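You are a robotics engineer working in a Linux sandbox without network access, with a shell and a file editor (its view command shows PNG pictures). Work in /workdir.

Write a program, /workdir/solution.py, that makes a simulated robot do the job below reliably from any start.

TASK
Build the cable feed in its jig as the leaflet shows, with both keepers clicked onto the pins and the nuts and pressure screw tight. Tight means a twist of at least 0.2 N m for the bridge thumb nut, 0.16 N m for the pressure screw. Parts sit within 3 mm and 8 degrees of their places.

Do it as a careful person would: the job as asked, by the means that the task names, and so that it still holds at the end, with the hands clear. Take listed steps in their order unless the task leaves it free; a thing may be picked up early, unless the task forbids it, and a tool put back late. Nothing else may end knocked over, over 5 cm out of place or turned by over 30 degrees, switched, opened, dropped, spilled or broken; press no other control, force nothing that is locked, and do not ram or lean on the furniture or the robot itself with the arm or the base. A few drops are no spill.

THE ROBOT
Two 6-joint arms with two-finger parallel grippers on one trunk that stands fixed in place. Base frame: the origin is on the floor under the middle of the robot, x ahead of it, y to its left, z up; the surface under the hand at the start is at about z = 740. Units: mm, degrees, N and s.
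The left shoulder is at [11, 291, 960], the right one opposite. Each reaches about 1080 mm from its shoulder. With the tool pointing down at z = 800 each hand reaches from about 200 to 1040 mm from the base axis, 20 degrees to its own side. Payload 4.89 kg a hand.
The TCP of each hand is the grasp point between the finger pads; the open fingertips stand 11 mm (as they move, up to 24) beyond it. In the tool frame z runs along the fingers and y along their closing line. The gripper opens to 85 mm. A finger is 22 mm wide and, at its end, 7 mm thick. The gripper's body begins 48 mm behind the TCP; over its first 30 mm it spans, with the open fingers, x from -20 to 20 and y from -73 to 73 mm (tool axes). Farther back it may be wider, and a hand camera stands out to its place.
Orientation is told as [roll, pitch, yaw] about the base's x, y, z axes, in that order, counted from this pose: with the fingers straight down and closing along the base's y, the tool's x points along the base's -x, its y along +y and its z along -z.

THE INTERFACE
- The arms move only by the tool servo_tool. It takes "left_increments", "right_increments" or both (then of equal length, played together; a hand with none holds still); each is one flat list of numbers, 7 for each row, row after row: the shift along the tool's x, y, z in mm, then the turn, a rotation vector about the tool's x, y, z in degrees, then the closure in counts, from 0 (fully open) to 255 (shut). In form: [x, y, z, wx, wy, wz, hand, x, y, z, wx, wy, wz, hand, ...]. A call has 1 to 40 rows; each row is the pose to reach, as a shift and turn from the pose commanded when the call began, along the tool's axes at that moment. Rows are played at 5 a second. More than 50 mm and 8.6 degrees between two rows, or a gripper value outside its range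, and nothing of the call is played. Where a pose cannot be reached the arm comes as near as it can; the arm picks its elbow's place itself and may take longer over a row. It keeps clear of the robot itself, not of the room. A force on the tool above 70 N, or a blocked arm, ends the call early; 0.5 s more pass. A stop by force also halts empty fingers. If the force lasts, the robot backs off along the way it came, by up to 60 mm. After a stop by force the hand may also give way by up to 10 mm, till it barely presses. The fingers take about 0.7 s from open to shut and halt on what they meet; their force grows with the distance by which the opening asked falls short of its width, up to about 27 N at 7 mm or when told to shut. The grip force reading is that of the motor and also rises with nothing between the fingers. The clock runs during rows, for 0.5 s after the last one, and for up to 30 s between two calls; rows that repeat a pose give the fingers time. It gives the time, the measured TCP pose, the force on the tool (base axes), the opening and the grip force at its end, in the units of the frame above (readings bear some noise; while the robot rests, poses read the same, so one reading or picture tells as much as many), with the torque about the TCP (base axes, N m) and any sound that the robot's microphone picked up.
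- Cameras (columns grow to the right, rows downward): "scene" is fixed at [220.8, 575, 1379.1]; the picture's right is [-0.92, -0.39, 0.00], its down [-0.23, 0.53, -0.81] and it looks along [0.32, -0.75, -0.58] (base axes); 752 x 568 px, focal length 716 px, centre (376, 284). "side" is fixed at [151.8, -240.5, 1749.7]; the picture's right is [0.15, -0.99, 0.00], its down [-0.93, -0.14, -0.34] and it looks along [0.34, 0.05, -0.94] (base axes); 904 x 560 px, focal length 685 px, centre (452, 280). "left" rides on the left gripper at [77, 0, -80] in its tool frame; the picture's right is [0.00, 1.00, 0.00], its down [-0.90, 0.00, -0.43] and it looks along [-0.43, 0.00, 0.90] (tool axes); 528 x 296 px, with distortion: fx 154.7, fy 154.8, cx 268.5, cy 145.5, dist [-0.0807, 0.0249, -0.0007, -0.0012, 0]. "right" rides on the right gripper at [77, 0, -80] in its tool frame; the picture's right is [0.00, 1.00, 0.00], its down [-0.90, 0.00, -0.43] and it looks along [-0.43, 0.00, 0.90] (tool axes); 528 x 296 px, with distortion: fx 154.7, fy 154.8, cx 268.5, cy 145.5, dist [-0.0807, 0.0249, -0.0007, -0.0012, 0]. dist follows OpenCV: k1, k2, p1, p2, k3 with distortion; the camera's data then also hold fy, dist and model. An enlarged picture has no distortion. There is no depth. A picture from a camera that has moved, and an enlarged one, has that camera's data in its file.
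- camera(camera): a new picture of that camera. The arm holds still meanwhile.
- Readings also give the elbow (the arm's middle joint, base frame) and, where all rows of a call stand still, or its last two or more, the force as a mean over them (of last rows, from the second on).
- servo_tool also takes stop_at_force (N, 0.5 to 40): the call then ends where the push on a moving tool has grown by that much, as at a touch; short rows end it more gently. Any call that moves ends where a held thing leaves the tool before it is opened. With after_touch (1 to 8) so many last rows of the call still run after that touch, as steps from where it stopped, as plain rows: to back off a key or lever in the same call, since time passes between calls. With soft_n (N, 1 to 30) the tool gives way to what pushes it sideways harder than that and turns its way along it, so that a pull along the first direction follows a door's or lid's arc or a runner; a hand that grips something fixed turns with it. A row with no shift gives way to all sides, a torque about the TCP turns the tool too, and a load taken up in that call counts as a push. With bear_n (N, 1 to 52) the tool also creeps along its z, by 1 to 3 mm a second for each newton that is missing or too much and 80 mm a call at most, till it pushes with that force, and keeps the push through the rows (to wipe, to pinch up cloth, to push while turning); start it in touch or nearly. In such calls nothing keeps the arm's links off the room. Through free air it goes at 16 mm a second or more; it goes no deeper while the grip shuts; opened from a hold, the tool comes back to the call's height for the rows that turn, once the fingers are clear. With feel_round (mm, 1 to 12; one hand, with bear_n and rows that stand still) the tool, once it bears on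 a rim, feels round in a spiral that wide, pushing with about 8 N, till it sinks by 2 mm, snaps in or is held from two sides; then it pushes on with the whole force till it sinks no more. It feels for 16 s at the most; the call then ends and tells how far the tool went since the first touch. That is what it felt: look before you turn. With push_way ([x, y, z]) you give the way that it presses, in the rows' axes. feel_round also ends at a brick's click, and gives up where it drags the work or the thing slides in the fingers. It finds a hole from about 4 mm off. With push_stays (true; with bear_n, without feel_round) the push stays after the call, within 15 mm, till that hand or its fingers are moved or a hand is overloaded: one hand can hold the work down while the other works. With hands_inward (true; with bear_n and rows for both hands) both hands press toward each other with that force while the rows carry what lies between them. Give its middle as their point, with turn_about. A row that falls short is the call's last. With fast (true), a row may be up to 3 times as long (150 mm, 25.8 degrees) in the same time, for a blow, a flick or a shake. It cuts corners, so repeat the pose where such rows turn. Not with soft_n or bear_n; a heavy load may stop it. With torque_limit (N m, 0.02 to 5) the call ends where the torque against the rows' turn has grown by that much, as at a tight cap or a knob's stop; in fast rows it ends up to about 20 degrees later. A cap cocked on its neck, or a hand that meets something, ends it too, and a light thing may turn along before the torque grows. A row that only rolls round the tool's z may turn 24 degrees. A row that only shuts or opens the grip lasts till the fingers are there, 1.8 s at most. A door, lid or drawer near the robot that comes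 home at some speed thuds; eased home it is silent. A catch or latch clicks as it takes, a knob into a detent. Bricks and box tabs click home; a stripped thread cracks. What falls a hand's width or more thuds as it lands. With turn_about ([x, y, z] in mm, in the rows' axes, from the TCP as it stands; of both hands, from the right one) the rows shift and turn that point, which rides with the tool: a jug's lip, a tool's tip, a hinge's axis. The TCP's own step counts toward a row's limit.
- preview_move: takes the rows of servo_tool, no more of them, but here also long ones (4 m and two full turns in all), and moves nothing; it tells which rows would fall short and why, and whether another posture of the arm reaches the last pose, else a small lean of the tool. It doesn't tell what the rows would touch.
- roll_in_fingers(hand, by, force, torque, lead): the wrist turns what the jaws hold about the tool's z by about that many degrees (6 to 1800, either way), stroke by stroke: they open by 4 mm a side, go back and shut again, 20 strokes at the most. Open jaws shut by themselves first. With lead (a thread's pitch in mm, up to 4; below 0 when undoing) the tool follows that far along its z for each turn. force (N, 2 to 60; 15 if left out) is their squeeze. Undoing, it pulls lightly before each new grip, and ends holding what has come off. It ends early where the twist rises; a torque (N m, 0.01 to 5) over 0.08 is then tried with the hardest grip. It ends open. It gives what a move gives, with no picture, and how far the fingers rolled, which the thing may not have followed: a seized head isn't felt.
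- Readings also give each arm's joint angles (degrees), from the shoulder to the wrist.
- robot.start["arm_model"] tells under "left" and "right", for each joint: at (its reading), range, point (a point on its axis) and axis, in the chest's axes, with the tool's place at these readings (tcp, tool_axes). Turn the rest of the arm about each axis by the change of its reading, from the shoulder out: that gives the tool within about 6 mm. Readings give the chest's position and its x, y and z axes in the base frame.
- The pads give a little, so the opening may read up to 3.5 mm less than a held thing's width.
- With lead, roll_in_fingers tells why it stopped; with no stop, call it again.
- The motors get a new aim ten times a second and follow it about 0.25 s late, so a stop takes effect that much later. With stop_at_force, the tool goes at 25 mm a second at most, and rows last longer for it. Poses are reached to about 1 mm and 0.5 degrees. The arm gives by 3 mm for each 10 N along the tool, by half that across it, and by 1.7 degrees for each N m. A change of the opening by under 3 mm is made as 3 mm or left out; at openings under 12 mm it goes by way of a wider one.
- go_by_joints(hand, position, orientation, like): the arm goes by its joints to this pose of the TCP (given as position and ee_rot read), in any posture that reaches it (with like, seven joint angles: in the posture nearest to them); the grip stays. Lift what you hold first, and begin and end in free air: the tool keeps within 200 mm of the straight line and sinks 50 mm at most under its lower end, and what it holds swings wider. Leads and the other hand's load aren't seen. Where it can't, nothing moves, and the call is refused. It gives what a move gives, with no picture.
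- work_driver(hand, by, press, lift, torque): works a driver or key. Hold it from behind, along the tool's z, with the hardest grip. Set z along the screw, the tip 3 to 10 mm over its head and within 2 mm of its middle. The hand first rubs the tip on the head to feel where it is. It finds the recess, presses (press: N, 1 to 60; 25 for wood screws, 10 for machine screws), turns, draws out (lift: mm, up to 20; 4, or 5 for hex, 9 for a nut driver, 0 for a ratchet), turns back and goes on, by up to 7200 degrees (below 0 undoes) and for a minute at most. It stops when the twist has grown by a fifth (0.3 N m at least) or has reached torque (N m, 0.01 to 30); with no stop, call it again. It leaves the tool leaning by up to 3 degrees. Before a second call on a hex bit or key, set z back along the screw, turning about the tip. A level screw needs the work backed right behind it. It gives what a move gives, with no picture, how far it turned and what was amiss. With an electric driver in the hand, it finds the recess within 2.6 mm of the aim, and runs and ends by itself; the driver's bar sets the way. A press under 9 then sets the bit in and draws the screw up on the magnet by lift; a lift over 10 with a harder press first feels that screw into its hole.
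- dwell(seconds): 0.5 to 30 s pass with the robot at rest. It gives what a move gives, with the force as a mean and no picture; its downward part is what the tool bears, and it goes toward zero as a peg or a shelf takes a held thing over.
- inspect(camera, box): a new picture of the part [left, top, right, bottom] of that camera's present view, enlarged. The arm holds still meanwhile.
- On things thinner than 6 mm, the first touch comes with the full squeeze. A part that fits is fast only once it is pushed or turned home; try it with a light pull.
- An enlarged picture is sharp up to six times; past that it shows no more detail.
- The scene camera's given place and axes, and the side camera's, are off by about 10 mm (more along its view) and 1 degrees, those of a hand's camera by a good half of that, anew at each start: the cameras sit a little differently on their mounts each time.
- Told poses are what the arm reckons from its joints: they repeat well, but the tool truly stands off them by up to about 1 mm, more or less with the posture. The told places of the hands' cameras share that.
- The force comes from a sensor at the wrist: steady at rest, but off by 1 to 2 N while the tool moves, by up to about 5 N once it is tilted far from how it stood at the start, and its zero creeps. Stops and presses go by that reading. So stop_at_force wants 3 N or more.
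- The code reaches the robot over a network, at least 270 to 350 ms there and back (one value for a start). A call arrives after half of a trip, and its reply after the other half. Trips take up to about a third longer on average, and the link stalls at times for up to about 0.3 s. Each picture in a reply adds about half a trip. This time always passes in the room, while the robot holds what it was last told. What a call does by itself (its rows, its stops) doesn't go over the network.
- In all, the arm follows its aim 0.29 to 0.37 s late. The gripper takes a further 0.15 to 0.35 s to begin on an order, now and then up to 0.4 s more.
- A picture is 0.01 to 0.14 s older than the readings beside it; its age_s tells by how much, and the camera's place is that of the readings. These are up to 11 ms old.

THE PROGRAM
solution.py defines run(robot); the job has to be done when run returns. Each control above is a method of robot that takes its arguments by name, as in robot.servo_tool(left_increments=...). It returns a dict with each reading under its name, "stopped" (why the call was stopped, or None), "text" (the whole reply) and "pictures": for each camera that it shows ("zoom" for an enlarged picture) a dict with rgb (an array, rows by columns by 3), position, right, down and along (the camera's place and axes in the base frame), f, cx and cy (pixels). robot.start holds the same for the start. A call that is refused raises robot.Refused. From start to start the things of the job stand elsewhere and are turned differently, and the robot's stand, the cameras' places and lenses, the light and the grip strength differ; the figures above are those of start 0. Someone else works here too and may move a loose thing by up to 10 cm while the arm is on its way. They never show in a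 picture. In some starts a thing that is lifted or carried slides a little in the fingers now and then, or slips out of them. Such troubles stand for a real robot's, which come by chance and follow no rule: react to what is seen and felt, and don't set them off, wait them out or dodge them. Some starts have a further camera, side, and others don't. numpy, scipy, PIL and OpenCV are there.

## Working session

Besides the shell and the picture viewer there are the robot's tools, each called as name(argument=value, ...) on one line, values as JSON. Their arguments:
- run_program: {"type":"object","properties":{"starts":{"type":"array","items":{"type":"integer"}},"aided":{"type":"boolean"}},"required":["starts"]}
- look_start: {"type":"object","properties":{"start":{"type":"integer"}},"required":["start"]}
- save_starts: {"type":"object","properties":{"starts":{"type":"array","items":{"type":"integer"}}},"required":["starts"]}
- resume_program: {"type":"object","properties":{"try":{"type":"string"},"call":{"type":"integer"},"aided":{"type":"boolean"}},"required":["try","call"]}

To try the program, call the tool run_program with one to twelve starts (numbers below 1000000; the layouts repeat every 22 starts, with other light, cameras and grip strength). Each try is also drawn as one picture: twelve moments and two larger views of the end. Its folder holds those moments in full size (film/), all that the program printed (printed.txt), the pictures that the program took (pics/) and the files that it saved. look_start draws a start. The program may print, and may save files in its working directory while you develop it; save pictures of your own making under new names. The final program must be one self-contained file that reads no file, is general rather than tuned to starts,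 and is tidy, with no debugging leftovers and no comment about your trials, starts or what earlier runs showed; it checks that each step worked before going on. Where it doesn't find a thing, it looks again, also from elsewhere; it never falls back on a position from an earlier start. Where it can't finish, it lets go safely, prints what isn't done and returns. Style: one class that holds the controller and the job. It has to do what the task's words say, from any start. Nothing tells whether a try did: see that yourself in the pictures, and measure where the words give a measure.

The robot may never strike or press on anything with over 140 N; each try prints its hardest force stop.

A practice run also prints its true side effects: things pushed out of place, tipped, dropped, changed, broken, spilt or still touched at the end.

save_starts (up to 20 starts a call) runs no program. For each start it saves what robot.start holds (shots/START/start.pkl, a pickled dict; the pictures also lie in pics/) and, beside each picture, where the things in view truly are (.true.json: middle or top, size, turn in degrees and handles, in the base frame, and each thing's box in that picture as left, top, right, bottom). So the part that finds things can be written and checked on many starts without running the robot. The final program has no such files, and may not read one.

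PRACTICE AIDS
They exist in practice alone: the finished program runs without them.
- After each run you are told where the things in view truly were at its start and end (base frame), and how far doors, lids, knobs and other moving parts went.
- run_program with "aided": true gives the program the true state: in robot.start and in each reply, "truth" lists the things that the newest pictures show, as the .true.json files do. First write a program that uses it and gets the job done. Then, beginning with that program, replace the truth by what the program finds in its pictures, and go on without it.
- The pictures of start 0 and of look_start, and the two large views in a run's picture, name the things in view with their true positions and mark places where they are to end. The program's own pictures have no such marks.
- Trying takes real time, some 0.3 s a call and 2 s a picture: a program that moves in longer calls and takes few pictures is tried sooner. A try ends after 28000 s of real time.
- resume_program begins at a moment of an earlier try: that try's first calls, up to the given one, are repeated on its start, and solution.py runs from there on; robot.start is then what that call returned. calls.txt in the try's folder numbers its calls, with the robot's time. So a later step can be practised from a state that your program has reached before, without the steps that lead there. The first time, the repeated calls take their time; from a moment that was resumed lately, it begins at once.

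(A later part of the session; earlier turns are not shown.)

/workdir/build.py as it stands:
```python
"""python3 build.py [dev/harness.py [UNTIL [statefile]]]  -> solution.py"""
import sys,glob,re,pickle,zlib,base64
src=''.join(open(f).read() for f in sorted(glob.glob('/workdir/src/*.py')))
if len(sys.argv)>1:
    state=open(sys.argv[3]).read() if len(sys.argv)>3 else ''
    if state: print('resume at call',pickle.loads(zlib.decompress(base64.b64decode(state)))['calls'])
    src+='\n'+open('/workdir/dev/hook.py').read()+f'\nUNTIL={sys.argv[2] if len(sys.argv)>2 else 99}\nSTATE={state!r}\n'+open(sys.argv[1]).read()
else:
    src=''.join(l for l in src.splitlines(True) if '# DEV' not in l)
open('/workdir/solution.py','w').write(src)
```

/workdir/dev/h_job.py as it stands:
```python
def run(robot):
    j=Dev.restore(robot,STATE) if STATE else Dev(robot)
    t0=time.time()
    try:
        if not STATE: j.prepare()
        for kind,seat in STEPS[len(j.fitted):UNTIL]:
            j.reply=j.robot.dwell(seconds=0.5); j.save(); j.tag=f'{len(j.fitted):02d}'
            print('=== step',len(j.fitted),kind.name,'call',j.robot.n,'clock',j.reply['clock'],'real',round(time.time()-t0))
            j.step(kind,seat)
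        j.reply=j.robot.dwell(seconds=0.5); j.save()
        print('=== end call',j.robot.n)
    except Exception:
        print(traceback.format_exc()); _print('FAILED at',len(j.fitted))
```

```bash
cd /workdir && wc -l src/* dev/hook.py dev/h_job.py build.py && cat src/f_class.py
```

```text
  223 src/a_geom.py
  233 src/b_models.py
  109 src/c_edges.py
  142 src/d_search.py
  230 src/d_spot.py
  138 src/e_plan.py
  521 src/f_class.py
   55 dev/hook.py
   13 dev/h_job.py
   10 build.py
 1674 total


def counts_for(width):
    return int(np.clip(round((85.2 - width) * 3), 0, 255))


def placed(parts):
    return [(part.kind.body, part.pose) for part in parts]


class CableFeed:
    """Builds the cable feed with two arms and their cameras. A step that goes wrong raises RuntimeError."""

    def __init__(self, robot):
        self.robot = robot
        self.reply = robot.start
        self.left, self.right = self.hands = [self.new_hand("left", 1), self.new_hand("right", -1)]
        self.loose, self.fitted, self.heard = [], [], ""
        self.heights = heights_of(np.zeros((len(GRID_X), len(GRID_Y))))

    def new_hand(self, name, side):
        """What is known of a hand: base takes its readings to the jig's frame, lens corrects its camera's told pose."""
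        hand = Record(name=name, side=side, base=np.eye(4), lens=np.eye(4), counts=0, wood=None, load=None,
                      parked=False, settled=3, optics=self.robot.start["pictures"][name])
        hand.aim = self.told(hand)
        hand.mount = inverse(hand.aim) @ make_view(hand.optics).told
        return hand

    # ------------------------------------------------------------ readings and motion

    def read(self, hand, what):
        return np.array(self.reply[f"{hand.name}_{what}"], float)

    def told(self, hand):
        return pose(self.read(hand, "position"),
                    Rotation.from_euler("xyz", self.read(hand, "ee_rot"), degrees=True).as_matrix() @ DOWN)

    def tool(self, hand):
        return hand.base @ self.told(hand)

    def aimed(self, hand):
        return hand.base @ hand.aim

    def width(self, hand):
        return float(self.read(hand, "width"))

    def other(self, hand):
        return self.left if hand is self.right else self.right

    def command(self, control, **arguments):
        self.reply = getattr(self.robot, control)(**arguments)
        self.heard += " ".join(line for line in self.reply["text"].splitlines() if line.startswith("heard"))

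    def rows(self, hand, poses):
        back = inverse(self.aimed(hand))
        return {hand.name + "_increments": [float(n) for T in poses for n in (*(back @ T)[:3, 3], *turn_of(back @ T), hand.counts)]}

    def lose_track(self, hand):
        hand.aim, hand.settled = self.told(hand), 0

    def track(self, hand):
        """In free air, draws the pose that the hand is thought to aim at toward the one that it reads."""
        error = inverse(hand.aim) @ self.told(hand)
        if np.linalg.norm(error[:3, 3]) > 1.5:
            hand.settled = 0
        hand.settled = min(hand.settled + 1, 4)
        hand.aim = hand.aim @ nudge(np.r_[error[:3, 3], turn_of(error)] / hand.settled)

    def play(self, hand, poses, **options):
        """Runs the tool through poses; False if the robot stopped on the way."""
        hand.parked = False
        for first in range(0, len(poses), 40):
            batch = poses[first:first + 40]
            self.command("servo_tool", **self.rows(hand, batch), **options)
            hand.aim = inverse(hand.base) @ batch[-1]
            self.trace(hand, options)  # DEV
            if self.reply["stopped"]:
                self.lose_track(hand)
                return False
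        return True

    def move(self, hand, goal, stride=35, **options):
        return self.play(hand, between(self.aimed(hand), goal, stride), **options)

    def glide(self, hand, poses):
        """Runs through poses in free air, where nothing should stop the hand or take its load."""
        for _ in range(2):
            arrived = self.play(hand, poses)
            self.check_load(hand)
            self.track(hand)
            if arrived and gap(self.tool(hand), poses[-1])[0] < 3:
                return
            print("glide missed", self.tool(hand)[:3, 3], poses[-1][:3, 3], self.reply["text"].replace("\n", " | ")[:700])  # DEV
            if not arrived:
                break
            poses = between(self.aimed(hand), poses[-1], 15)
        raise RuntimeError(f"the {hand.name} hand was held up")

    def ease(self, hand):
        """Gives way by as much as the arm is strained, so that it barely presses."""
        R = self.told(hand)[:3, :3]
        force = R.T @ self.read(hand, "wrist_force")
        if np.linalg.norm(force) > 3:
            self.play(hand, [self.aimed(hand) @ pose(force * (0.15, 0.15, 0.3))] * 2)
        self.lose_track(hand)

    def route(self, hand, start, goal):
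        """Poses from start to goal by way of a height at which the hand and its load pass over everything."""
        points = gripper(round(self.width(hand))).skin[::5]
        if hand.load:
            points = np.vstack([points, carry(hand.load.grip, hand.load.kind.body.skin[::5])])

        def raised(T):
            there = carry(T, points)
            return shifted(T, Z * max(0, (np.maximum(TRAVEL_Z, height_at(self.heights, there) + 20) - there[:, 2]).max()))

        over = [raised(T) for T in between(raised(start), raised(goal), 32, 7)]
        rise = between(start, raised(start), 25) if gap(start, raised(start))[0] > 0 else []
        fall = between(over[-1], goal, 18) if gap(goal, over[-1])[0] > 0 else []
        return rise + rise[-1:] + over + over[-1:] + fall

    def travel(self, hand, goal):
        self.glide(hand, self.route(hand, self.aimed(hand), goal))

    def reaches(self, hand, poses):
        picks = sorted({*np.linspace(0, len(poses) - 1, 14).astype(int)})
        text = self.robot.preview_move(**self.rows(hand, [poses[i] for i in picks]))["text"]
        print("preview", text.replace("\n", " | ")[:400]) if "hand would fall short" in text else 0  # DEV
        return "hand would fall short" not in text

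    def set_jaws(self, hand, width):
        hand.counts = counts_for(width)
        self.play(hand, [self.aimed(hand)] * 2)

    def park(self, hand):
        if not hand.parked:
            self.travel(hand, upright((-100, hand.side * 430, 300)))
            hand.parked = True

    # ------------------------------------------------------------ looking

    def look(self, hand, point, span):
        """An enlarged picture from the hand's camera that takes in about `span` mm round a point."""
        optics = hand.optics
        ahead = carry(inverse(self.tool(hand) @ hand.mount @ hand.lens), point)
        slope = ahead[:2] / max(ahead[2], 1)
        square = slope @ slope
        bend = 1 + optics["dist"][0] * square + optics["dist"][1] * square ** 2
        size = np.array(optics["rgb"].shape[1::-1])
        half = size / 2 / np.clip(size[1] * max(ahead[2], 1) / (optics["f"] * span), 1, 6)
        middle = np.clip((optics["cx"], optics["cy"]) + optics["f"] * bend * slope, half, size - half)
        box = [int(round(n)) for n in (*(middle - half), *(middle + half))]
        view = make_view(self.robot.inspect(camera=hand.name, box=box)["pictures"]["zoom"])
        view.eye, view.wood, view.point = hand.base @ view.told @ hand.lens, hand.wood, np.array(point, float)
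        view.hand = gripper(round(self.width(hand))).jaws, self.tool(hand)
        return view

    def viewpoint(self, hand, point, away, yaw=0.0, pitch=0.0):
        """The tool pose from which the camera sees a point straight ahead, clear of the fingers."""
        R = turn(Z * yaw) @ turn(Y * pitch) @ DOWN
        sight = R @ hand.mount[:3, :3] @ unit((0, -0.2, 1))
        return pose(point - away * sight - R @ hand.mount[:3, 3], R)

    def find_bench(self, hand):
        """Finds the board from high up and takes the jig's frame from it, roughly."""
        for x, y, yaw in ((520, 0, 0), (440, 120, 15), (620, 120, -15)):
            spot = np.array([x, hand.side * y, BOARD_HEIGHT])
            self.move(hand, self.viewpoint(hand, spot, 450, yaw, 10))
            board = find_board(self.look(hand, spot, 740))
            if board:
                hand.base, hand.wood = inverse(board.pose), board.wood
                return
        raise RuntimeError("the board is not in sight")

    def calibrate(self, hand):
        """Looks at the jig from several sides to learn where it stands and how the camera sits on the hand."""
        middle, views, sights = 40 * Z, [], []
        for away, yaw, pitch in ((300, 0, 10), (240, 0, -15), (230, 0, 30), (250, 90, 0), (260, -90, 0),
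                                 (230, 50, 25), (330, -45, -10)):
            self.move(hand, self.viewpoint(hand, middle, away, yaw, pitch))
            print("calib pose", gap(self.tool(hand), self.aimed(hand)), self.reply["text"].replace("\n", " | ")[:700]) if gap(self.tool(hand), self.aimed(hand))[0] > 2 else 0  # DEV
            self.track(hand)
            view = self.look(hand, middle, 216)
            guesses = [pose(Z * z, turn(Z * twist)) for z in (-9, 0, 9) for twist in (-4, 0, 4)]
            fits = [refine([view], JIG, T, [20, 20, 20, 2, 2, 5], (4, 3, 2, 1.5, 1, 0.6))
                    for _, T in search([view], JIG, guesses, 42, grain=1.5)[:3]]
            T, found = max(fits, key=lambda fit: fit[1])
            if found > 0.4:
                views.append(view)
                sights.append(inverse(view.eye) @ T)
        if len(views) < 4:
            raise RuntimeError("the jig is not in sight")
        corners = JIG.points[::150]

        def place(x):
            return [inverse(hand.base @ view.told @ nudge(x[:6])) @ nudge(x[6:]) for view in views]

        def misses(x):
            return np.concatenate([(carry(A, corners) - carry(B, corners)).ravel() for A, B in zip(place(x), sights)])

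        x = least_squares(misses, np.zeros(12), loss="soft_l1").x
        hiding = [[(view.hand[0], inverse(view.eye) @ view.hand[1])] for view in views]
        x, found, _ = fit_edges(views, JIG, place, x, [15, 15, 15, 2, 2, 2, 50, 50, 20, 0.2, 0.2, 9], (1.5, 1, 0.7, 0.5), hiding)
        hand.lens, hand.base = nudge(x[:6]), inverse(nudge(x[6:])) @ hand.base
        print("calib", hand.name, len(views), x[:6], round(found, 2), "jig at", inverse(hand.base)[:3, 3], turn_of(inverse(hand.base)))  # DEV

    # ------------------------------------------------------------ finding the parts

    def survey(self, round_=0):
        """Looks the bench over for all the parts that are not fitted yet, from other places in each round."""
        views = []
        for hand in sorted(self.hands, key=lambda hand: hand.parked):
            self.park(self.other(hand))
            hand.counts = 0
            for x, y in ((-100, 90), (-100, 290), (80, 290), (80, 90)):
                spot = np.array([x, hand.side * y, 0.0])
                start = spot + (-45 * (round_ % 2), hand.side * 55 * (round_ % 3), 0)
                self.travel(hand, self.viewpoint(hand, start, 340 + 30 * round_, 0, 5))
                views.append(self.look(hand, start + Y * hand.side * (20 if y < 200 else -20), 340 + 70 * round_))
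        self.loose, taken = take_stock(views, [kind for kind, _ in STEPS[len(self.fitted):]], self.fitted)
        self.heights = heights_of(taken)
        print("survey", round_, [(p.kind.name.split()[1], p.pose[:3, 3].round().astype(int).tolist(), round(p.pose[2, 2], 1), round(p.score, 2)) for p in self.loose])  # DEV

    def examine(self, hand, part):
        """Looks at a part closely from two sides; gives what lies there, or None."""
        spot, views = part.pose[:3, 3], []
        self.park(self.other(hand))
        for offset in ((0, -90, 0), (-50, 90, 0)):
            self.travel(hand, shifted(self.viewpoint(hand, spot, 270), offset))
            views.append(self.look(hand, spot, 60 + 1.9 * part.kind.radius))
        group = next(group for group in LOOKALIKES if any(kind is part.kind for kind in group))
        find = likeliest(recognise(views, kind, spot[:2], 9, 0.6, [part.pose] * (kind is part.kind)) for kind in group)
        find = polish(views, find)
        print("examine", part.kind.name, "->", find.kind.name, find.pose[:3, 3], find.pose[2, :3], round(find.score, 2), round(find.found, 2))  # DEV
        return find if find.score > 0.62 and find.found > 0.45 else None

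    def locate(self, kind):
        """A loose part of a kind, closely looked at, and the hand on its side."""
        for round_ in range(4):
            for part in [part for part in self.loose if part.kind is kind]:
                hand = self.left if part.pose[1, 3] > 0 else self.right
                find = self.examine(hand, part)
                self.loose = [other for other in self.loose if other is not part] + [find] * (find is not None)
                if find and find.kind is kind:
                    return hand, find
            if round_ < 3:
                self.survey(round_)
        raise RuntimeError(f"no {kind.name} is in sight")

    # ------------------------------------------------------------ taking the parts

    def obstacles(self, but=None):
        return FIXTURES + placed(part for part in self.loose + self.fitted if part is not but)

    def check_load(self, hand):
        if hand.load and self.width(hand) < max(hand.load.width - 4.5, 1.2):
            name, hand.load = hand.load.kind.name, None
            raise RuntimeError(f"the {name} slipped out of the fingers")

    def clasp(self, hand, kind, hold, grip):
        """Shuts the fingers on a part and makes sure that they have it."""
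        self.set_jaws(hand, 0)
        print("clasp", kind.name, hold.width, self.width(hand))  # DEV
        if not max(hold.width - 4, 1.2) < self.width(hand) < hold.width + 2.5:
            self.set_jaws(hand, hold.width + 12)
            self.move(hand, backed(self.aimed(hand), STAND_OFF), 10)
            raise RuntimeError(f"the fingers missed the {kind.name}")
        hand.load = Record(kind=kind, grip=grip, width=hold.width)

    def reach_for(self, hand, kind, goal):
        if not self.move(hand, goal, 5, stop_at_force=7):
            self.move(hand, backed(goal, STAND_OFF), 10)
            raise RuntimeError(f"something was in the way to the {kind.name}")

    def grasp(self, hand, part, plan):
        """Takes a loose part as planned, after a last look from just over it."""
        kind, hand.counts = part.kind, counts_for(plan.opening)
        self.travel(hand, backed(plan.tool, STAND_OFF))
        view, screens = self.look(hand, part.pose[:3, 3], 35 + 1.8 * kind.radius), self.obstacles(part)
        seen = finds_of([view], kind, [part.pose], 5, 0.45, [view.hand, *screens])[0]
        T, found = refine([view], kind.body, seen.pose, [2, 2, 0.3, 0.4, 0.4, 3], FINE, screens)
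        print("last look", round(seen.score, 2), round(found, 2), T[:3, 3] - part.pose[:3, 3], turn_of(T @ inverse(part.pose)))  # DEV
        self.sketch(view, (kind.body, T))  # DEV
        if found < 0.4:
            raise RuntimeError(f"the {kind.name} is no longer where it was")
        grip = inverse(plan.tool) @ part.pose
        goal = spun_like(kind, T, part.pose) @ inverse(grip)
        self.move(hand, backed(goal, STAND_OFF - 10))
        self.reach_for(hand, kind, goal)
        self.clasp(hand, kind, plan.hold, grip)
        self.loose = [other for other in self.loose if other is not part]
        self.glide(hand, between(goal, shifted(goal, 24 * Z), 8))

    def sight_load(self, hand):
        """Measures with the hand's own camera how its part sits in the fingers."""
        load, tool = hand.load, self.tool(hand)
        kind, expected, pads = load.kind, tool @ load.grip, pose((finger_reach(load.width) - 6) * Z)
        view = self.look(hand, expected[:3, 3], 28 + 1.6 * kind.radius)
        slides = [spun_like(kind, tool @ pads @ nudge((x, 0, z, 0, tilt, 0)) @ inverse(pads) @ load.grip, expected)
                  for x in (-4, -2, 0, 2, 4) for z in (-2, 0, 2, 4, 6) for tilt in (-12, -6, 0, 6, 12)]
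        starts = [expected] + [find.pose for find in finds_of([view], kind, slides, 0, 0.4, [view.hand])[:2]]
        fits = [refine([view], kind.body, T, [1.5, 1, 1, 0.7, 4, 0.7], FINE, axes=tool[:3, :3]) for T in starts]
        T, found = max([(fits[0][0], fits[0][1] + 0.03), *fits[1:]], key=lambda fit: fit[1])
        grip = inverse(tool) @ spun_like(kind, T, expected)
        print("in hand", [round(f, 2) for _, f in fits], grip[:3, 3] - load.grip[:3, 3], turn_of(grip @ inverse(load.grip)))  # DEV
        self.sketch(view, (kind.body, T))  # DEV
        load.grip = grip

    def hand_over(self, giver):
        """Passes the part to the other hand, which takes it the way it is to be fitted."""
        taker, kind = self.other(giver), giver.load.kind
        self.sight_load(giver)
        point = np.array([-110, giver.side * 60, 240.0])
        for (hold, relative), heading in itertools.product(
                itertools.islice(receptions(kind, giver.load.grip, giver.load.width), 4), (0, 25, -25, 50, -50)):
            offer = meeting(relative, turn(Z * heading) @ (Y * -giver.side), point)
            wait = backed(offer @ relative, STAND_OFF)
            if (max(abs(attitude(T)[6]) for T in (offer, wait)) < 125
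                    and self.reaches(giver, self.route(giver, self.aimed(giver), offer))
                    and self.reaches(taker, self.route(taker, self.aimed(taker), wait) + [offer @ relative])):
                break
        else:
            raise RuntimeError(f"the {kind.name} cannot be passed on")
        print("meeting", heading, attitude(offer), attitude(wait))  # DEV
        self.travel(giver, offer)
        taker.counts = counts_for(hold.width + 10)
        self.travel(taker, backed(wait, 70))
        self.glide(taker, between(backed(wait, 70), wait, 15))
        self.check_load(giver)
        expected, fingers = self.tool(giver) @ giver.load.grip, (gripper(round(giver.load.width)).jaws, self.tool(giver))
        view = self.look(taker, expected[:3, 3], 40 + 1.8 * kind.radius)
        T, found = refine([view], kind.body, expected, [1.5, 1.5, 1.5, 1, 1, 1], (2.5, 1.8, *FINE), [fingers])
        print("offered", round(found, 2), T[:3, 3] - expected[:3, 3], turn_of(T @ inverse(expected)))  # DEV
        self.sketch(view, (kind.body, T))  # DEV
        grip = inverse(relative) @ giver.load.grip
        goal = (T if found > 0.4 else expected) @ inverse(grip)
        self.move(taker, backed(goal, STAND_OFF - 10))
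        self.reach_for(taker, kind, goal)
        self.clasp(taker, kind, hold, grip)
        width, giver.load = giver.load.width, None
        self.set_jaws(giver, width + 9)
        self.glide(giver, between(offer, backed(offer, 40), 10) + between(backed(offer, 40), backed(offer, 120), 30))
        self.park(giver)
        self.check_load(taker)
        return taker

    def set_down(self, hand):
        """Lays the hand's part on a free spot, as it rests most readily, and lets go of it."""
        load, kind = hand.load, hand.load.kind
        spot = free_spot(kind, self.obstacles(), self.heights, hand.side)
        poses = np.array([shifted(T @ twin, spot) for T in resting_poses(kind) for twin in kind.twins[::1 if kind.axis is None else 2]])
        leans, yaws = leans_and_yaws(poses @ inverse(load.grip))
        askew = np.array([alike(kind, T, np.eye(4)) for T in poses])
        for T in poses[np.argsort(leans + askew / 10 + 100 * (np.abs(yaws) > 105))][:200]:
            if room_for(T @ inverse(load.grip), load.width + 9, self.obstacles() + FLOORS, self.heights) > 1.5:
                break
        goal = T @ inverse(load.grip)
        self.travel(hand, shifted(goal, 12 * Z))
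        self.move(hand, shifted(goal, -3 * Z), 1.5, stop_at_force=4)
        self.loose.append(Record(kind=kind, pose=T))
        self.let_go(hand)

    def let_go(self, hand):
        width, hand.load = hand.load.width, None
        self.set_jaws(hand, width + 9)
        self.glide(hand, between(self.aimed(hand), backed(self.aimed(hand), 30), 10))

    def take(self, kind):
        """Gets a part of a kind into a hand, held the way it is to be fitted; gives that hand."""
        for _ in range(3):
            hand, part = self.locate(kind)
            for purpose in ("fit", "pass", "shift"):
                plans = plan_grasps(part, purpose, self.obstacles(part) + FLOORS, self.heights)[:6]
                plan = next((plan for plan in plans if self.reaches(
                    hand, self.route(hand, self.aimed(hand), backed(plan.tool, STAND_OFF)) + [plan.tool])), None)
                if plan:
                    break
            else:
                raise RuntimeError(f"the {kind.name} cannot be got at")
            print("plan", purpose, round(plan.cost, 1), plan.opening, attitude(plan.tool))  # DEV
            self.grasp(hand, part, plan)
            if purpose != "shift":
                return hand if purpose == "fit" else self.hand_over(hand)
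            self.set_down(hand)
        raise RuntimeError(f"the {kind.name} cannot be taken the right way")

    # ------------------------------------------------------------ fitting the parts

    def best_twin(self, hand, seat):
        """Of the poses that are the same to the part in its seat, the one that suits the hand best."""
        load, kind = hand.load, hand.load.kind
        tools = seat @ kind.twins @ inverse(load.grip)
        leans, yaws = leans_and_yaws(tools)
        costs = leans / 8 + np.abs(yaws) / 60 + 0.5 * tools[:, 1, 0] * np.sign(seat[1, 3]) + 100 * (np.abs(yaws) > 115)
        rooms = {i: room_for(shifted(tools[i], -kind.way * kind.drop), load.width + 9, self.obstacles(), self.heights)
                 for i in np.argsort(costs)[:8]}
        best = min(rooms, key=lambda i: costs[i] - min(rooms[i], 2))
        print("twin", attitude(tools[best]), "room", round(rooms[best], 1))  # DEV
        return kind.twins[best]

    def sight_seat(self, hand, kind, seat):
        """Looks at the jig, and at the part that carries the seat; gives the seat as this hand finds it."""
        held = [(kind.body, self.tool(hand) @ hand.load.grip)]
        view = self.look(hand, (*seat[:2, 3] / 2, max(seat[2, 3], 45)), 135)
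        T, found = refine([view], JIG, np.eye(4), [1.2, 1.2, 0.3, 0.1, 0.1, 0.3], FINE, held + placed(self.fitted))
        print("jig seen", round(found, 2), T[:3, 3], turn_of(T))  # DEV
        T = T if found > 0.4 else np.eye(4)
        self.sketch(view, (JIG, T), screens=held + placed(self.fitted))  # DEV
        for part in self.fitted:
            if part.kind is CARRIERS.get(kind.name):
                screens = held + FIXTURES + placed(other for other in self.fitted if other is not part)
                own, found = refine([view], part.kind.body, T @ part.pose, [1.5, 1.5, 0.3, 0.3, 0.3, 1.5], FINE, screens)
                print("carrier seen", round(found, 2), own[:3, 3], turn_of(own))  # DEV
                self.sketch(view, (part.kind.body, own), screens=screens)  # DEV
                T = own @ inverse(part.kind.seats[0]) if found > 0.4 else T
        return T @ seat

    def line_up(self, hand, seat):
        """Brings the part before its seat and measures both; gives the tool pose that would seat it."""
        load, kind = hand.load, hand.load.kind
        twin = self.best_twin(hand, seat)
        self.travel(hand, shifted(seat @ twin @ inverse(load.grip), -kind.way * (kind.hover + 6)))
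        self.sight_load(hand)
        return self.sight_seat(hand, kind, seat) @ twin @ inverse(load.grip)

    def shortfall(self, hand, goal):
        return float((goal[:3, 3] - self.tool(hand)[:3, 3]) @ hand.load.kind.way)

    def press(self, hand, force, rows=3, **options):
        """Bears on the part along its way with a force."""
        way = self.aimed(hand)[:3, :3].T @ hand.load.kind.way
        self.play(hand, [self.aimed(hand)] * rows, bear_n=force, push_way=[float(n) for n in way], **options)
        self.ease(hand)
        self.check_load(hand)

    def insert(self, hand, goal, short):
        """Slides the part in till it is at most `short` from its seat, feeling round wherever it is caught."""
        kind = hand.load.kind
        self.glide(hand, between(self.aimed(hand), shifted(goal, -kind.way * (kind.hover - 3)), 4))
        for _ in range(3):
            ahead = self.shortfall(hand, goal) - (kind.drop or -2.5)
            self.move(hand, shifted(self.aimed(hand), kind.way * ahead), 2, stop_at_force=6)
            self.check_load(hand)
            print("insert", self.tool(hand)[:3, 3] - goal[:3, 3], turn_of(self.tool(hand) @ inverse(goal)))  # DEV
            if self.shortfall(hand, goal) > short:
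                self.press(hand, 8, feel_round=3)
                print("felt", self.tool(hand)[:3, 3] - goal[:3, 3], turn_of(self.tool(hand) @ inverse(goal)))  # DEV
            if self.shortfall(hand, goal) < short:
                return
        raise RuntimeError(f"the {kind.name} does not go in")

    def click_on(self, hand, goal):
        """Slides a keeper down over its pin and presses it till it snaps."""
        self.heard = ""
        self.insert(hand, goal, 6)
        for force in (18, 28, 38):
            if "snap" in self.heard or "click" in self.heard:
                return
            self.press(hand, force, 10)
            print("pressed", force, self.tool(hand)[:3, 3] - goal[:3, 3])  # DEV
        if "snap" not in self.heard and "click" not in self.heard:
            raise RuntimeError("the pin keeper does not click")

    def screw_on(self, hand, goal):
        """Sets a nut or the screw on its thread and turns it till it is tight."""
        kind = hand.load.kind
        self.glide(hand, between(self.aimed(hand), shifted(goal, Z * (kind.hover - 3)), 4))
        self.move(hand, goal, 1.2, stop_at_force=4)
        print("set on", self.tool(hand)[:3, 3] - goal[:3, 3])  # DEV
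        for _ in range(6):
            self.command("roll_in_fingers", hand=hand.name, by=1800, lead=PITCH, torque=TIGHT[kind.name])
            self.lose_track(hand)
            print("rolled", self.tool(hand)[:3, 3] - goal[:3, 3], attitude(self.tool(hand))[6], self.width(hand), self.reply["stopped"], "|", self.reply["text"].replace("\n", " | "))  # DEV
            if self.reply["stopped"]:
                break

    def check_seat(self, hand, kind, seat):
        """Looks at a fitted part from two sides; gives where it sits."""
        views = []
        for offset in ((30, -70, 0), (-30, 70, 0)):
            self.travel(hand, shifted(self.viewpoint(hand, seat[:3, 3], 290 - 0.85 * seat[2, 3]), offset))
            views.append(self.look(hand, seat[:3, 3], 45 + 1.6 * kind.radius))
        screens = FIXTURES + placed(self.fitted)
        T, found = refine(views, kind.body, seat, [2, 2, 2, 3, 3, 3], (2, *FINE), screens)
        score = finds_of(views, kind, [T], 0, 0.4, screens)[0].score
        print("seated", kind.name, round(found, 2), round(score, 2), T[:3, 3] - seat[:3, 3], turn_of(T))  # DEV
        for view in views: self.sketch(view, (kind.body, T), screens=screens)  # DEV
        return T

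    def fit(self, kind, seat):
        hand = next((hand for hand in self.hands if hand.load), None) or self.take(kind)
        goal = self.line_up(hand, seat)
        if kind is NUT or kind is SCREW:
            self.screw_on(hand, goal)
        elif kind is KEEPER:
            self.click_on(hand, goal)
        else:
            self.insert(hand, goal, kind.drop + 2)
        self.ease(hand)
        self.let_go(hand)
        self.check_seat(hand, kind, seat)
        self.fitted.append(Record(kind=kind, pose=seat))

    # ------------------------------------------------------------ the job

    def step(self, kind, seat):
        for attempt in range(3):
            try:
                return self.fit(kind, seat)
            except RuntimeError as trouble:
                print("TROUBLE", trouble)  # DEV
                if any(hand.load for hand in self.hands) or attempt == 2:
                    raise

    def prepare(self):
        self.move(self.right, upright((450, -520, 1060)))
        for hand in self.hands:
            self.find_bench(hand)
            self.calibrate(hand)
            self.park(hand)
        self.survey()
```

View /workdir/runs/013_start0/film.png

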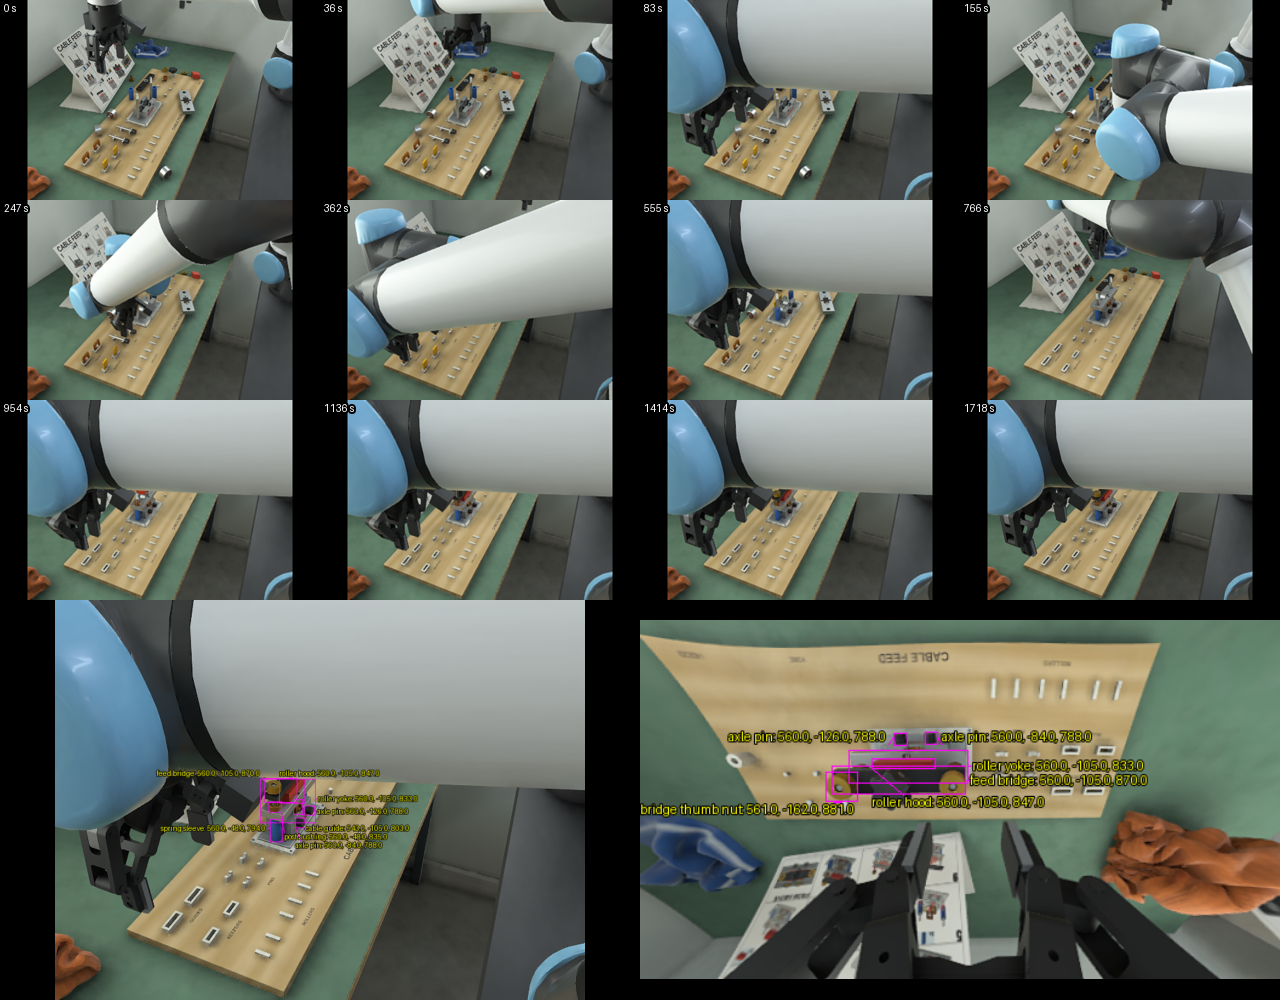

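```bash
cd /workdir && grep "^rolled" runs/013_start0/log.txt | sed -e 's/left_[a-z_ ]*: [^|]*|//g' -e 's/chest [a-z]*: [^|]*|//g' -e 's/right_joint angles: [^|]*|//g' -e 's/right_elbow: [^|]*|//g' | tr -s ' '; ls runs/013_start0 | head -80; cat runs/013_start0/printed.txt | tail -20
```

```text
rolled [0.34 0.09 4.14] -129.27985855960742 38.8 None | clock: 1136.3 | right_position: [559.9, -47.4, 905.6] | right_ee_rot: [0.8, 0.1, -129.2] | right_wrist_force: [0.4, -0.7, 0.0] | right_mean force: [0.24, -0.54, 0.2] | right_torque: [0.13, 0.03, 0.0] | right_width: 38.8 | right_grip_force: 0.0 | fingers rolled: 1030.0 | strokes: 7
rolled [ 0.45 -0.01 1.54] -129.07913743529954 38.8 None | clock: 1201.0 | right_position: [560.0, -47.5, 903.0] | right_ee_rot: [0.1, 0.0, -129.0] | right_wrist_force: [-0.2, -1.0, 0.3] | right_mean force: [-0.09, -0.79, 0.31] | right_torque: [0.16, -0.05, 0.0] | right_width: 38.8 | right_grip_force: 0.0 | fingers rolled: 900.0 | strokes: 6
rolled [ 0.85 -0.01 1.44] 17.01968129385104 38.8 the twist at the wrist rose to the torque asked for | clock: 1260.2 | right_position: [560.4, -47.5, 902.9] | right_ee_rot: [-0.3, -0.5, 17.1] | right_wrist_force: [0.2, -0.2, 0.5] | right_mean force: [0.01, -0.2, 0.29] | right_torque: [0.06, -0.01, 0.0] | right_width: 38.8 | right_grip_force: 0.1 | fingers rolled: 387.0 | strokes: 6 | stopped: the twist at the wrist rose to the torque asked for
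rolled [ 0.48 -0.34 4.15] -139.87716172438985 38.4 None | clock: 1414.2 | right_position: [560.4, -162.0, 905.6] | right_ee_rot: [-0.9, 0.2, -139.8] | right_wrist_force: [0.3, -0.1, 0.2] | right_mean force: [0.49, -0.17, -0.05] | right_torque: [0.04, 0.0, 0.0] | right_width: 38.4 | right_grip_force: 0.0 | fingers rolled: 1040.0 | strokes: 7
rolled [ 0.28 -0.44 1.45] -139.67973446290858 38.4 None | clock: 1480.3 | right_position: [560.2, -162.1, 902.9] | right_ee_rot: [-0.9, -0.1, -139.6] | right_wrist_force: [0.1, -0.6, -0.7] | right_mean force: [0.34, -0.45, -0.67] | right_torque: [0.11, -0.03, 0.0] | right_width: 38.4 | right_grip_force: 0.0 | fingers rolled: 900.0 | strokes: 6
rolled [ 0.08 -0.14 1.05] -18.3789785030049 38.8 the twist at the wrist rose to the torque asked for | clock: 1551.0 | right_position: [560.0, -161.8, 902.5] | right_ee_rot: [-0.1, 0.3, -18.3] | right_wrist_force: [0.6, -0.4, -0.5] | right_mean force: [0.45, -0.35, -0.6] | right_torque: [0.09, 0.06, -0.01] | right_width: 38.8 | right_grip_force: 0.0 | fingers rolled: 388.0 | strokes: 8 | stopped: the twist at the wrist rose to the torque asked for
rolled [ 0.1 -0.09 17.19] -129.87883637225804 52.4 None | clock: 1661.3 | right_position: [560.8, -105.2, 920.9] | right_ee_rot: [0.5, -0.1, -129.8] | right_wrist_force: [-0.6, -0.6, -0.4] | right_mean force: [-0.51, -0.53, -0.32] | right_torque: [0.12, -0.12, 0.01] | right_width: 52.4 | right_grip_force: 0.0 | fingers rolled: 1030.0 | strokes: 7
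rolled [-2.4 2.91 20.18] 50.419326307349436 0.0 the grip shut on nothing | clock: 1706.5 | right_position: [558.3, -102.2, 923.9] | right_ee_rot: [-0.9, -0.2, 50.5] | right_wrist_force: [-0.4, -0.9, -0.3] | right_mean force: [-0.48, -0.98, -0.46] | right_torque: [0.16, -0.11, 0.02] | right_width: 0.0 | right_grip_force: 20.4 | fingers rolled: 360.0 | strokes: 3 | stopped: the grip shut on nothing
calls.txt
film
film.png
log.txt
pics
printed.txt
s140_16_grasp_1.jpg
s143_16_grasp_2.jpg
s144_16_sight_load_3.jpg
s145_16_sight_seat_4.jpg
s146_16_check_seat_5.jpg
s147_16_check_seat_6.jpg
s160_17_grasp_7.jpg
s161_17_sight_load_8.jpg
s162_17_sight_seat_9.jpg
s163_17_check_seat_0.jpg
s164_17_check_seat_1.jpg
s167_18_grasp_2.jpg
s168_18_sight_load_3.jpg
s169_18_sight_seat_4.jpg
s169_18_sight_seat_5.jpg
s170_18_check_seat_6.jpg
s171_18_check_seat_7.jpg
solution.py
state16.txt
state17.txt
state18.txt
state19.txt
v138_16_examine.pkl
v139_16_examine.pkl
v140_16_grasp.pkl
v141_16_examine.pkl
v142_16_examine.pkl
v143_16_grasp.pkl
v144_16_sight_load.pkl
v145_16_sight_seat.pkl
v146_16_check_seat.pkl
v147_16_check_seat.pkl
v148_17_examine.pkl
v149_17_examine.pkl
v150_17_survey.pkl
v151_17_survey.pkl
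v152_17_survey.pkl
v153_17_survey.pkl
v154_17_survey.pkl
v155_17_survey.pkl
v156_17_survey.pkl
v157_17_survey.pkl
v158_17_examine.pkl
v159_17_examine.pkl
v160_17_grasp.pkl
v161_17_sight_load.pkl
v162_17_sight_seat.pkl
v163_17_check_seat.pkl
v164_17_check_seat.pkl
v165_18_examine.pkl
v166_18_examine.pkl
v167_18_grasp.pkl
v168_18_sight_load.pkl
v169_18_sight_seat.pkl
v170_18_check_seat.pkl
v171_18_check_seat.pkl
```

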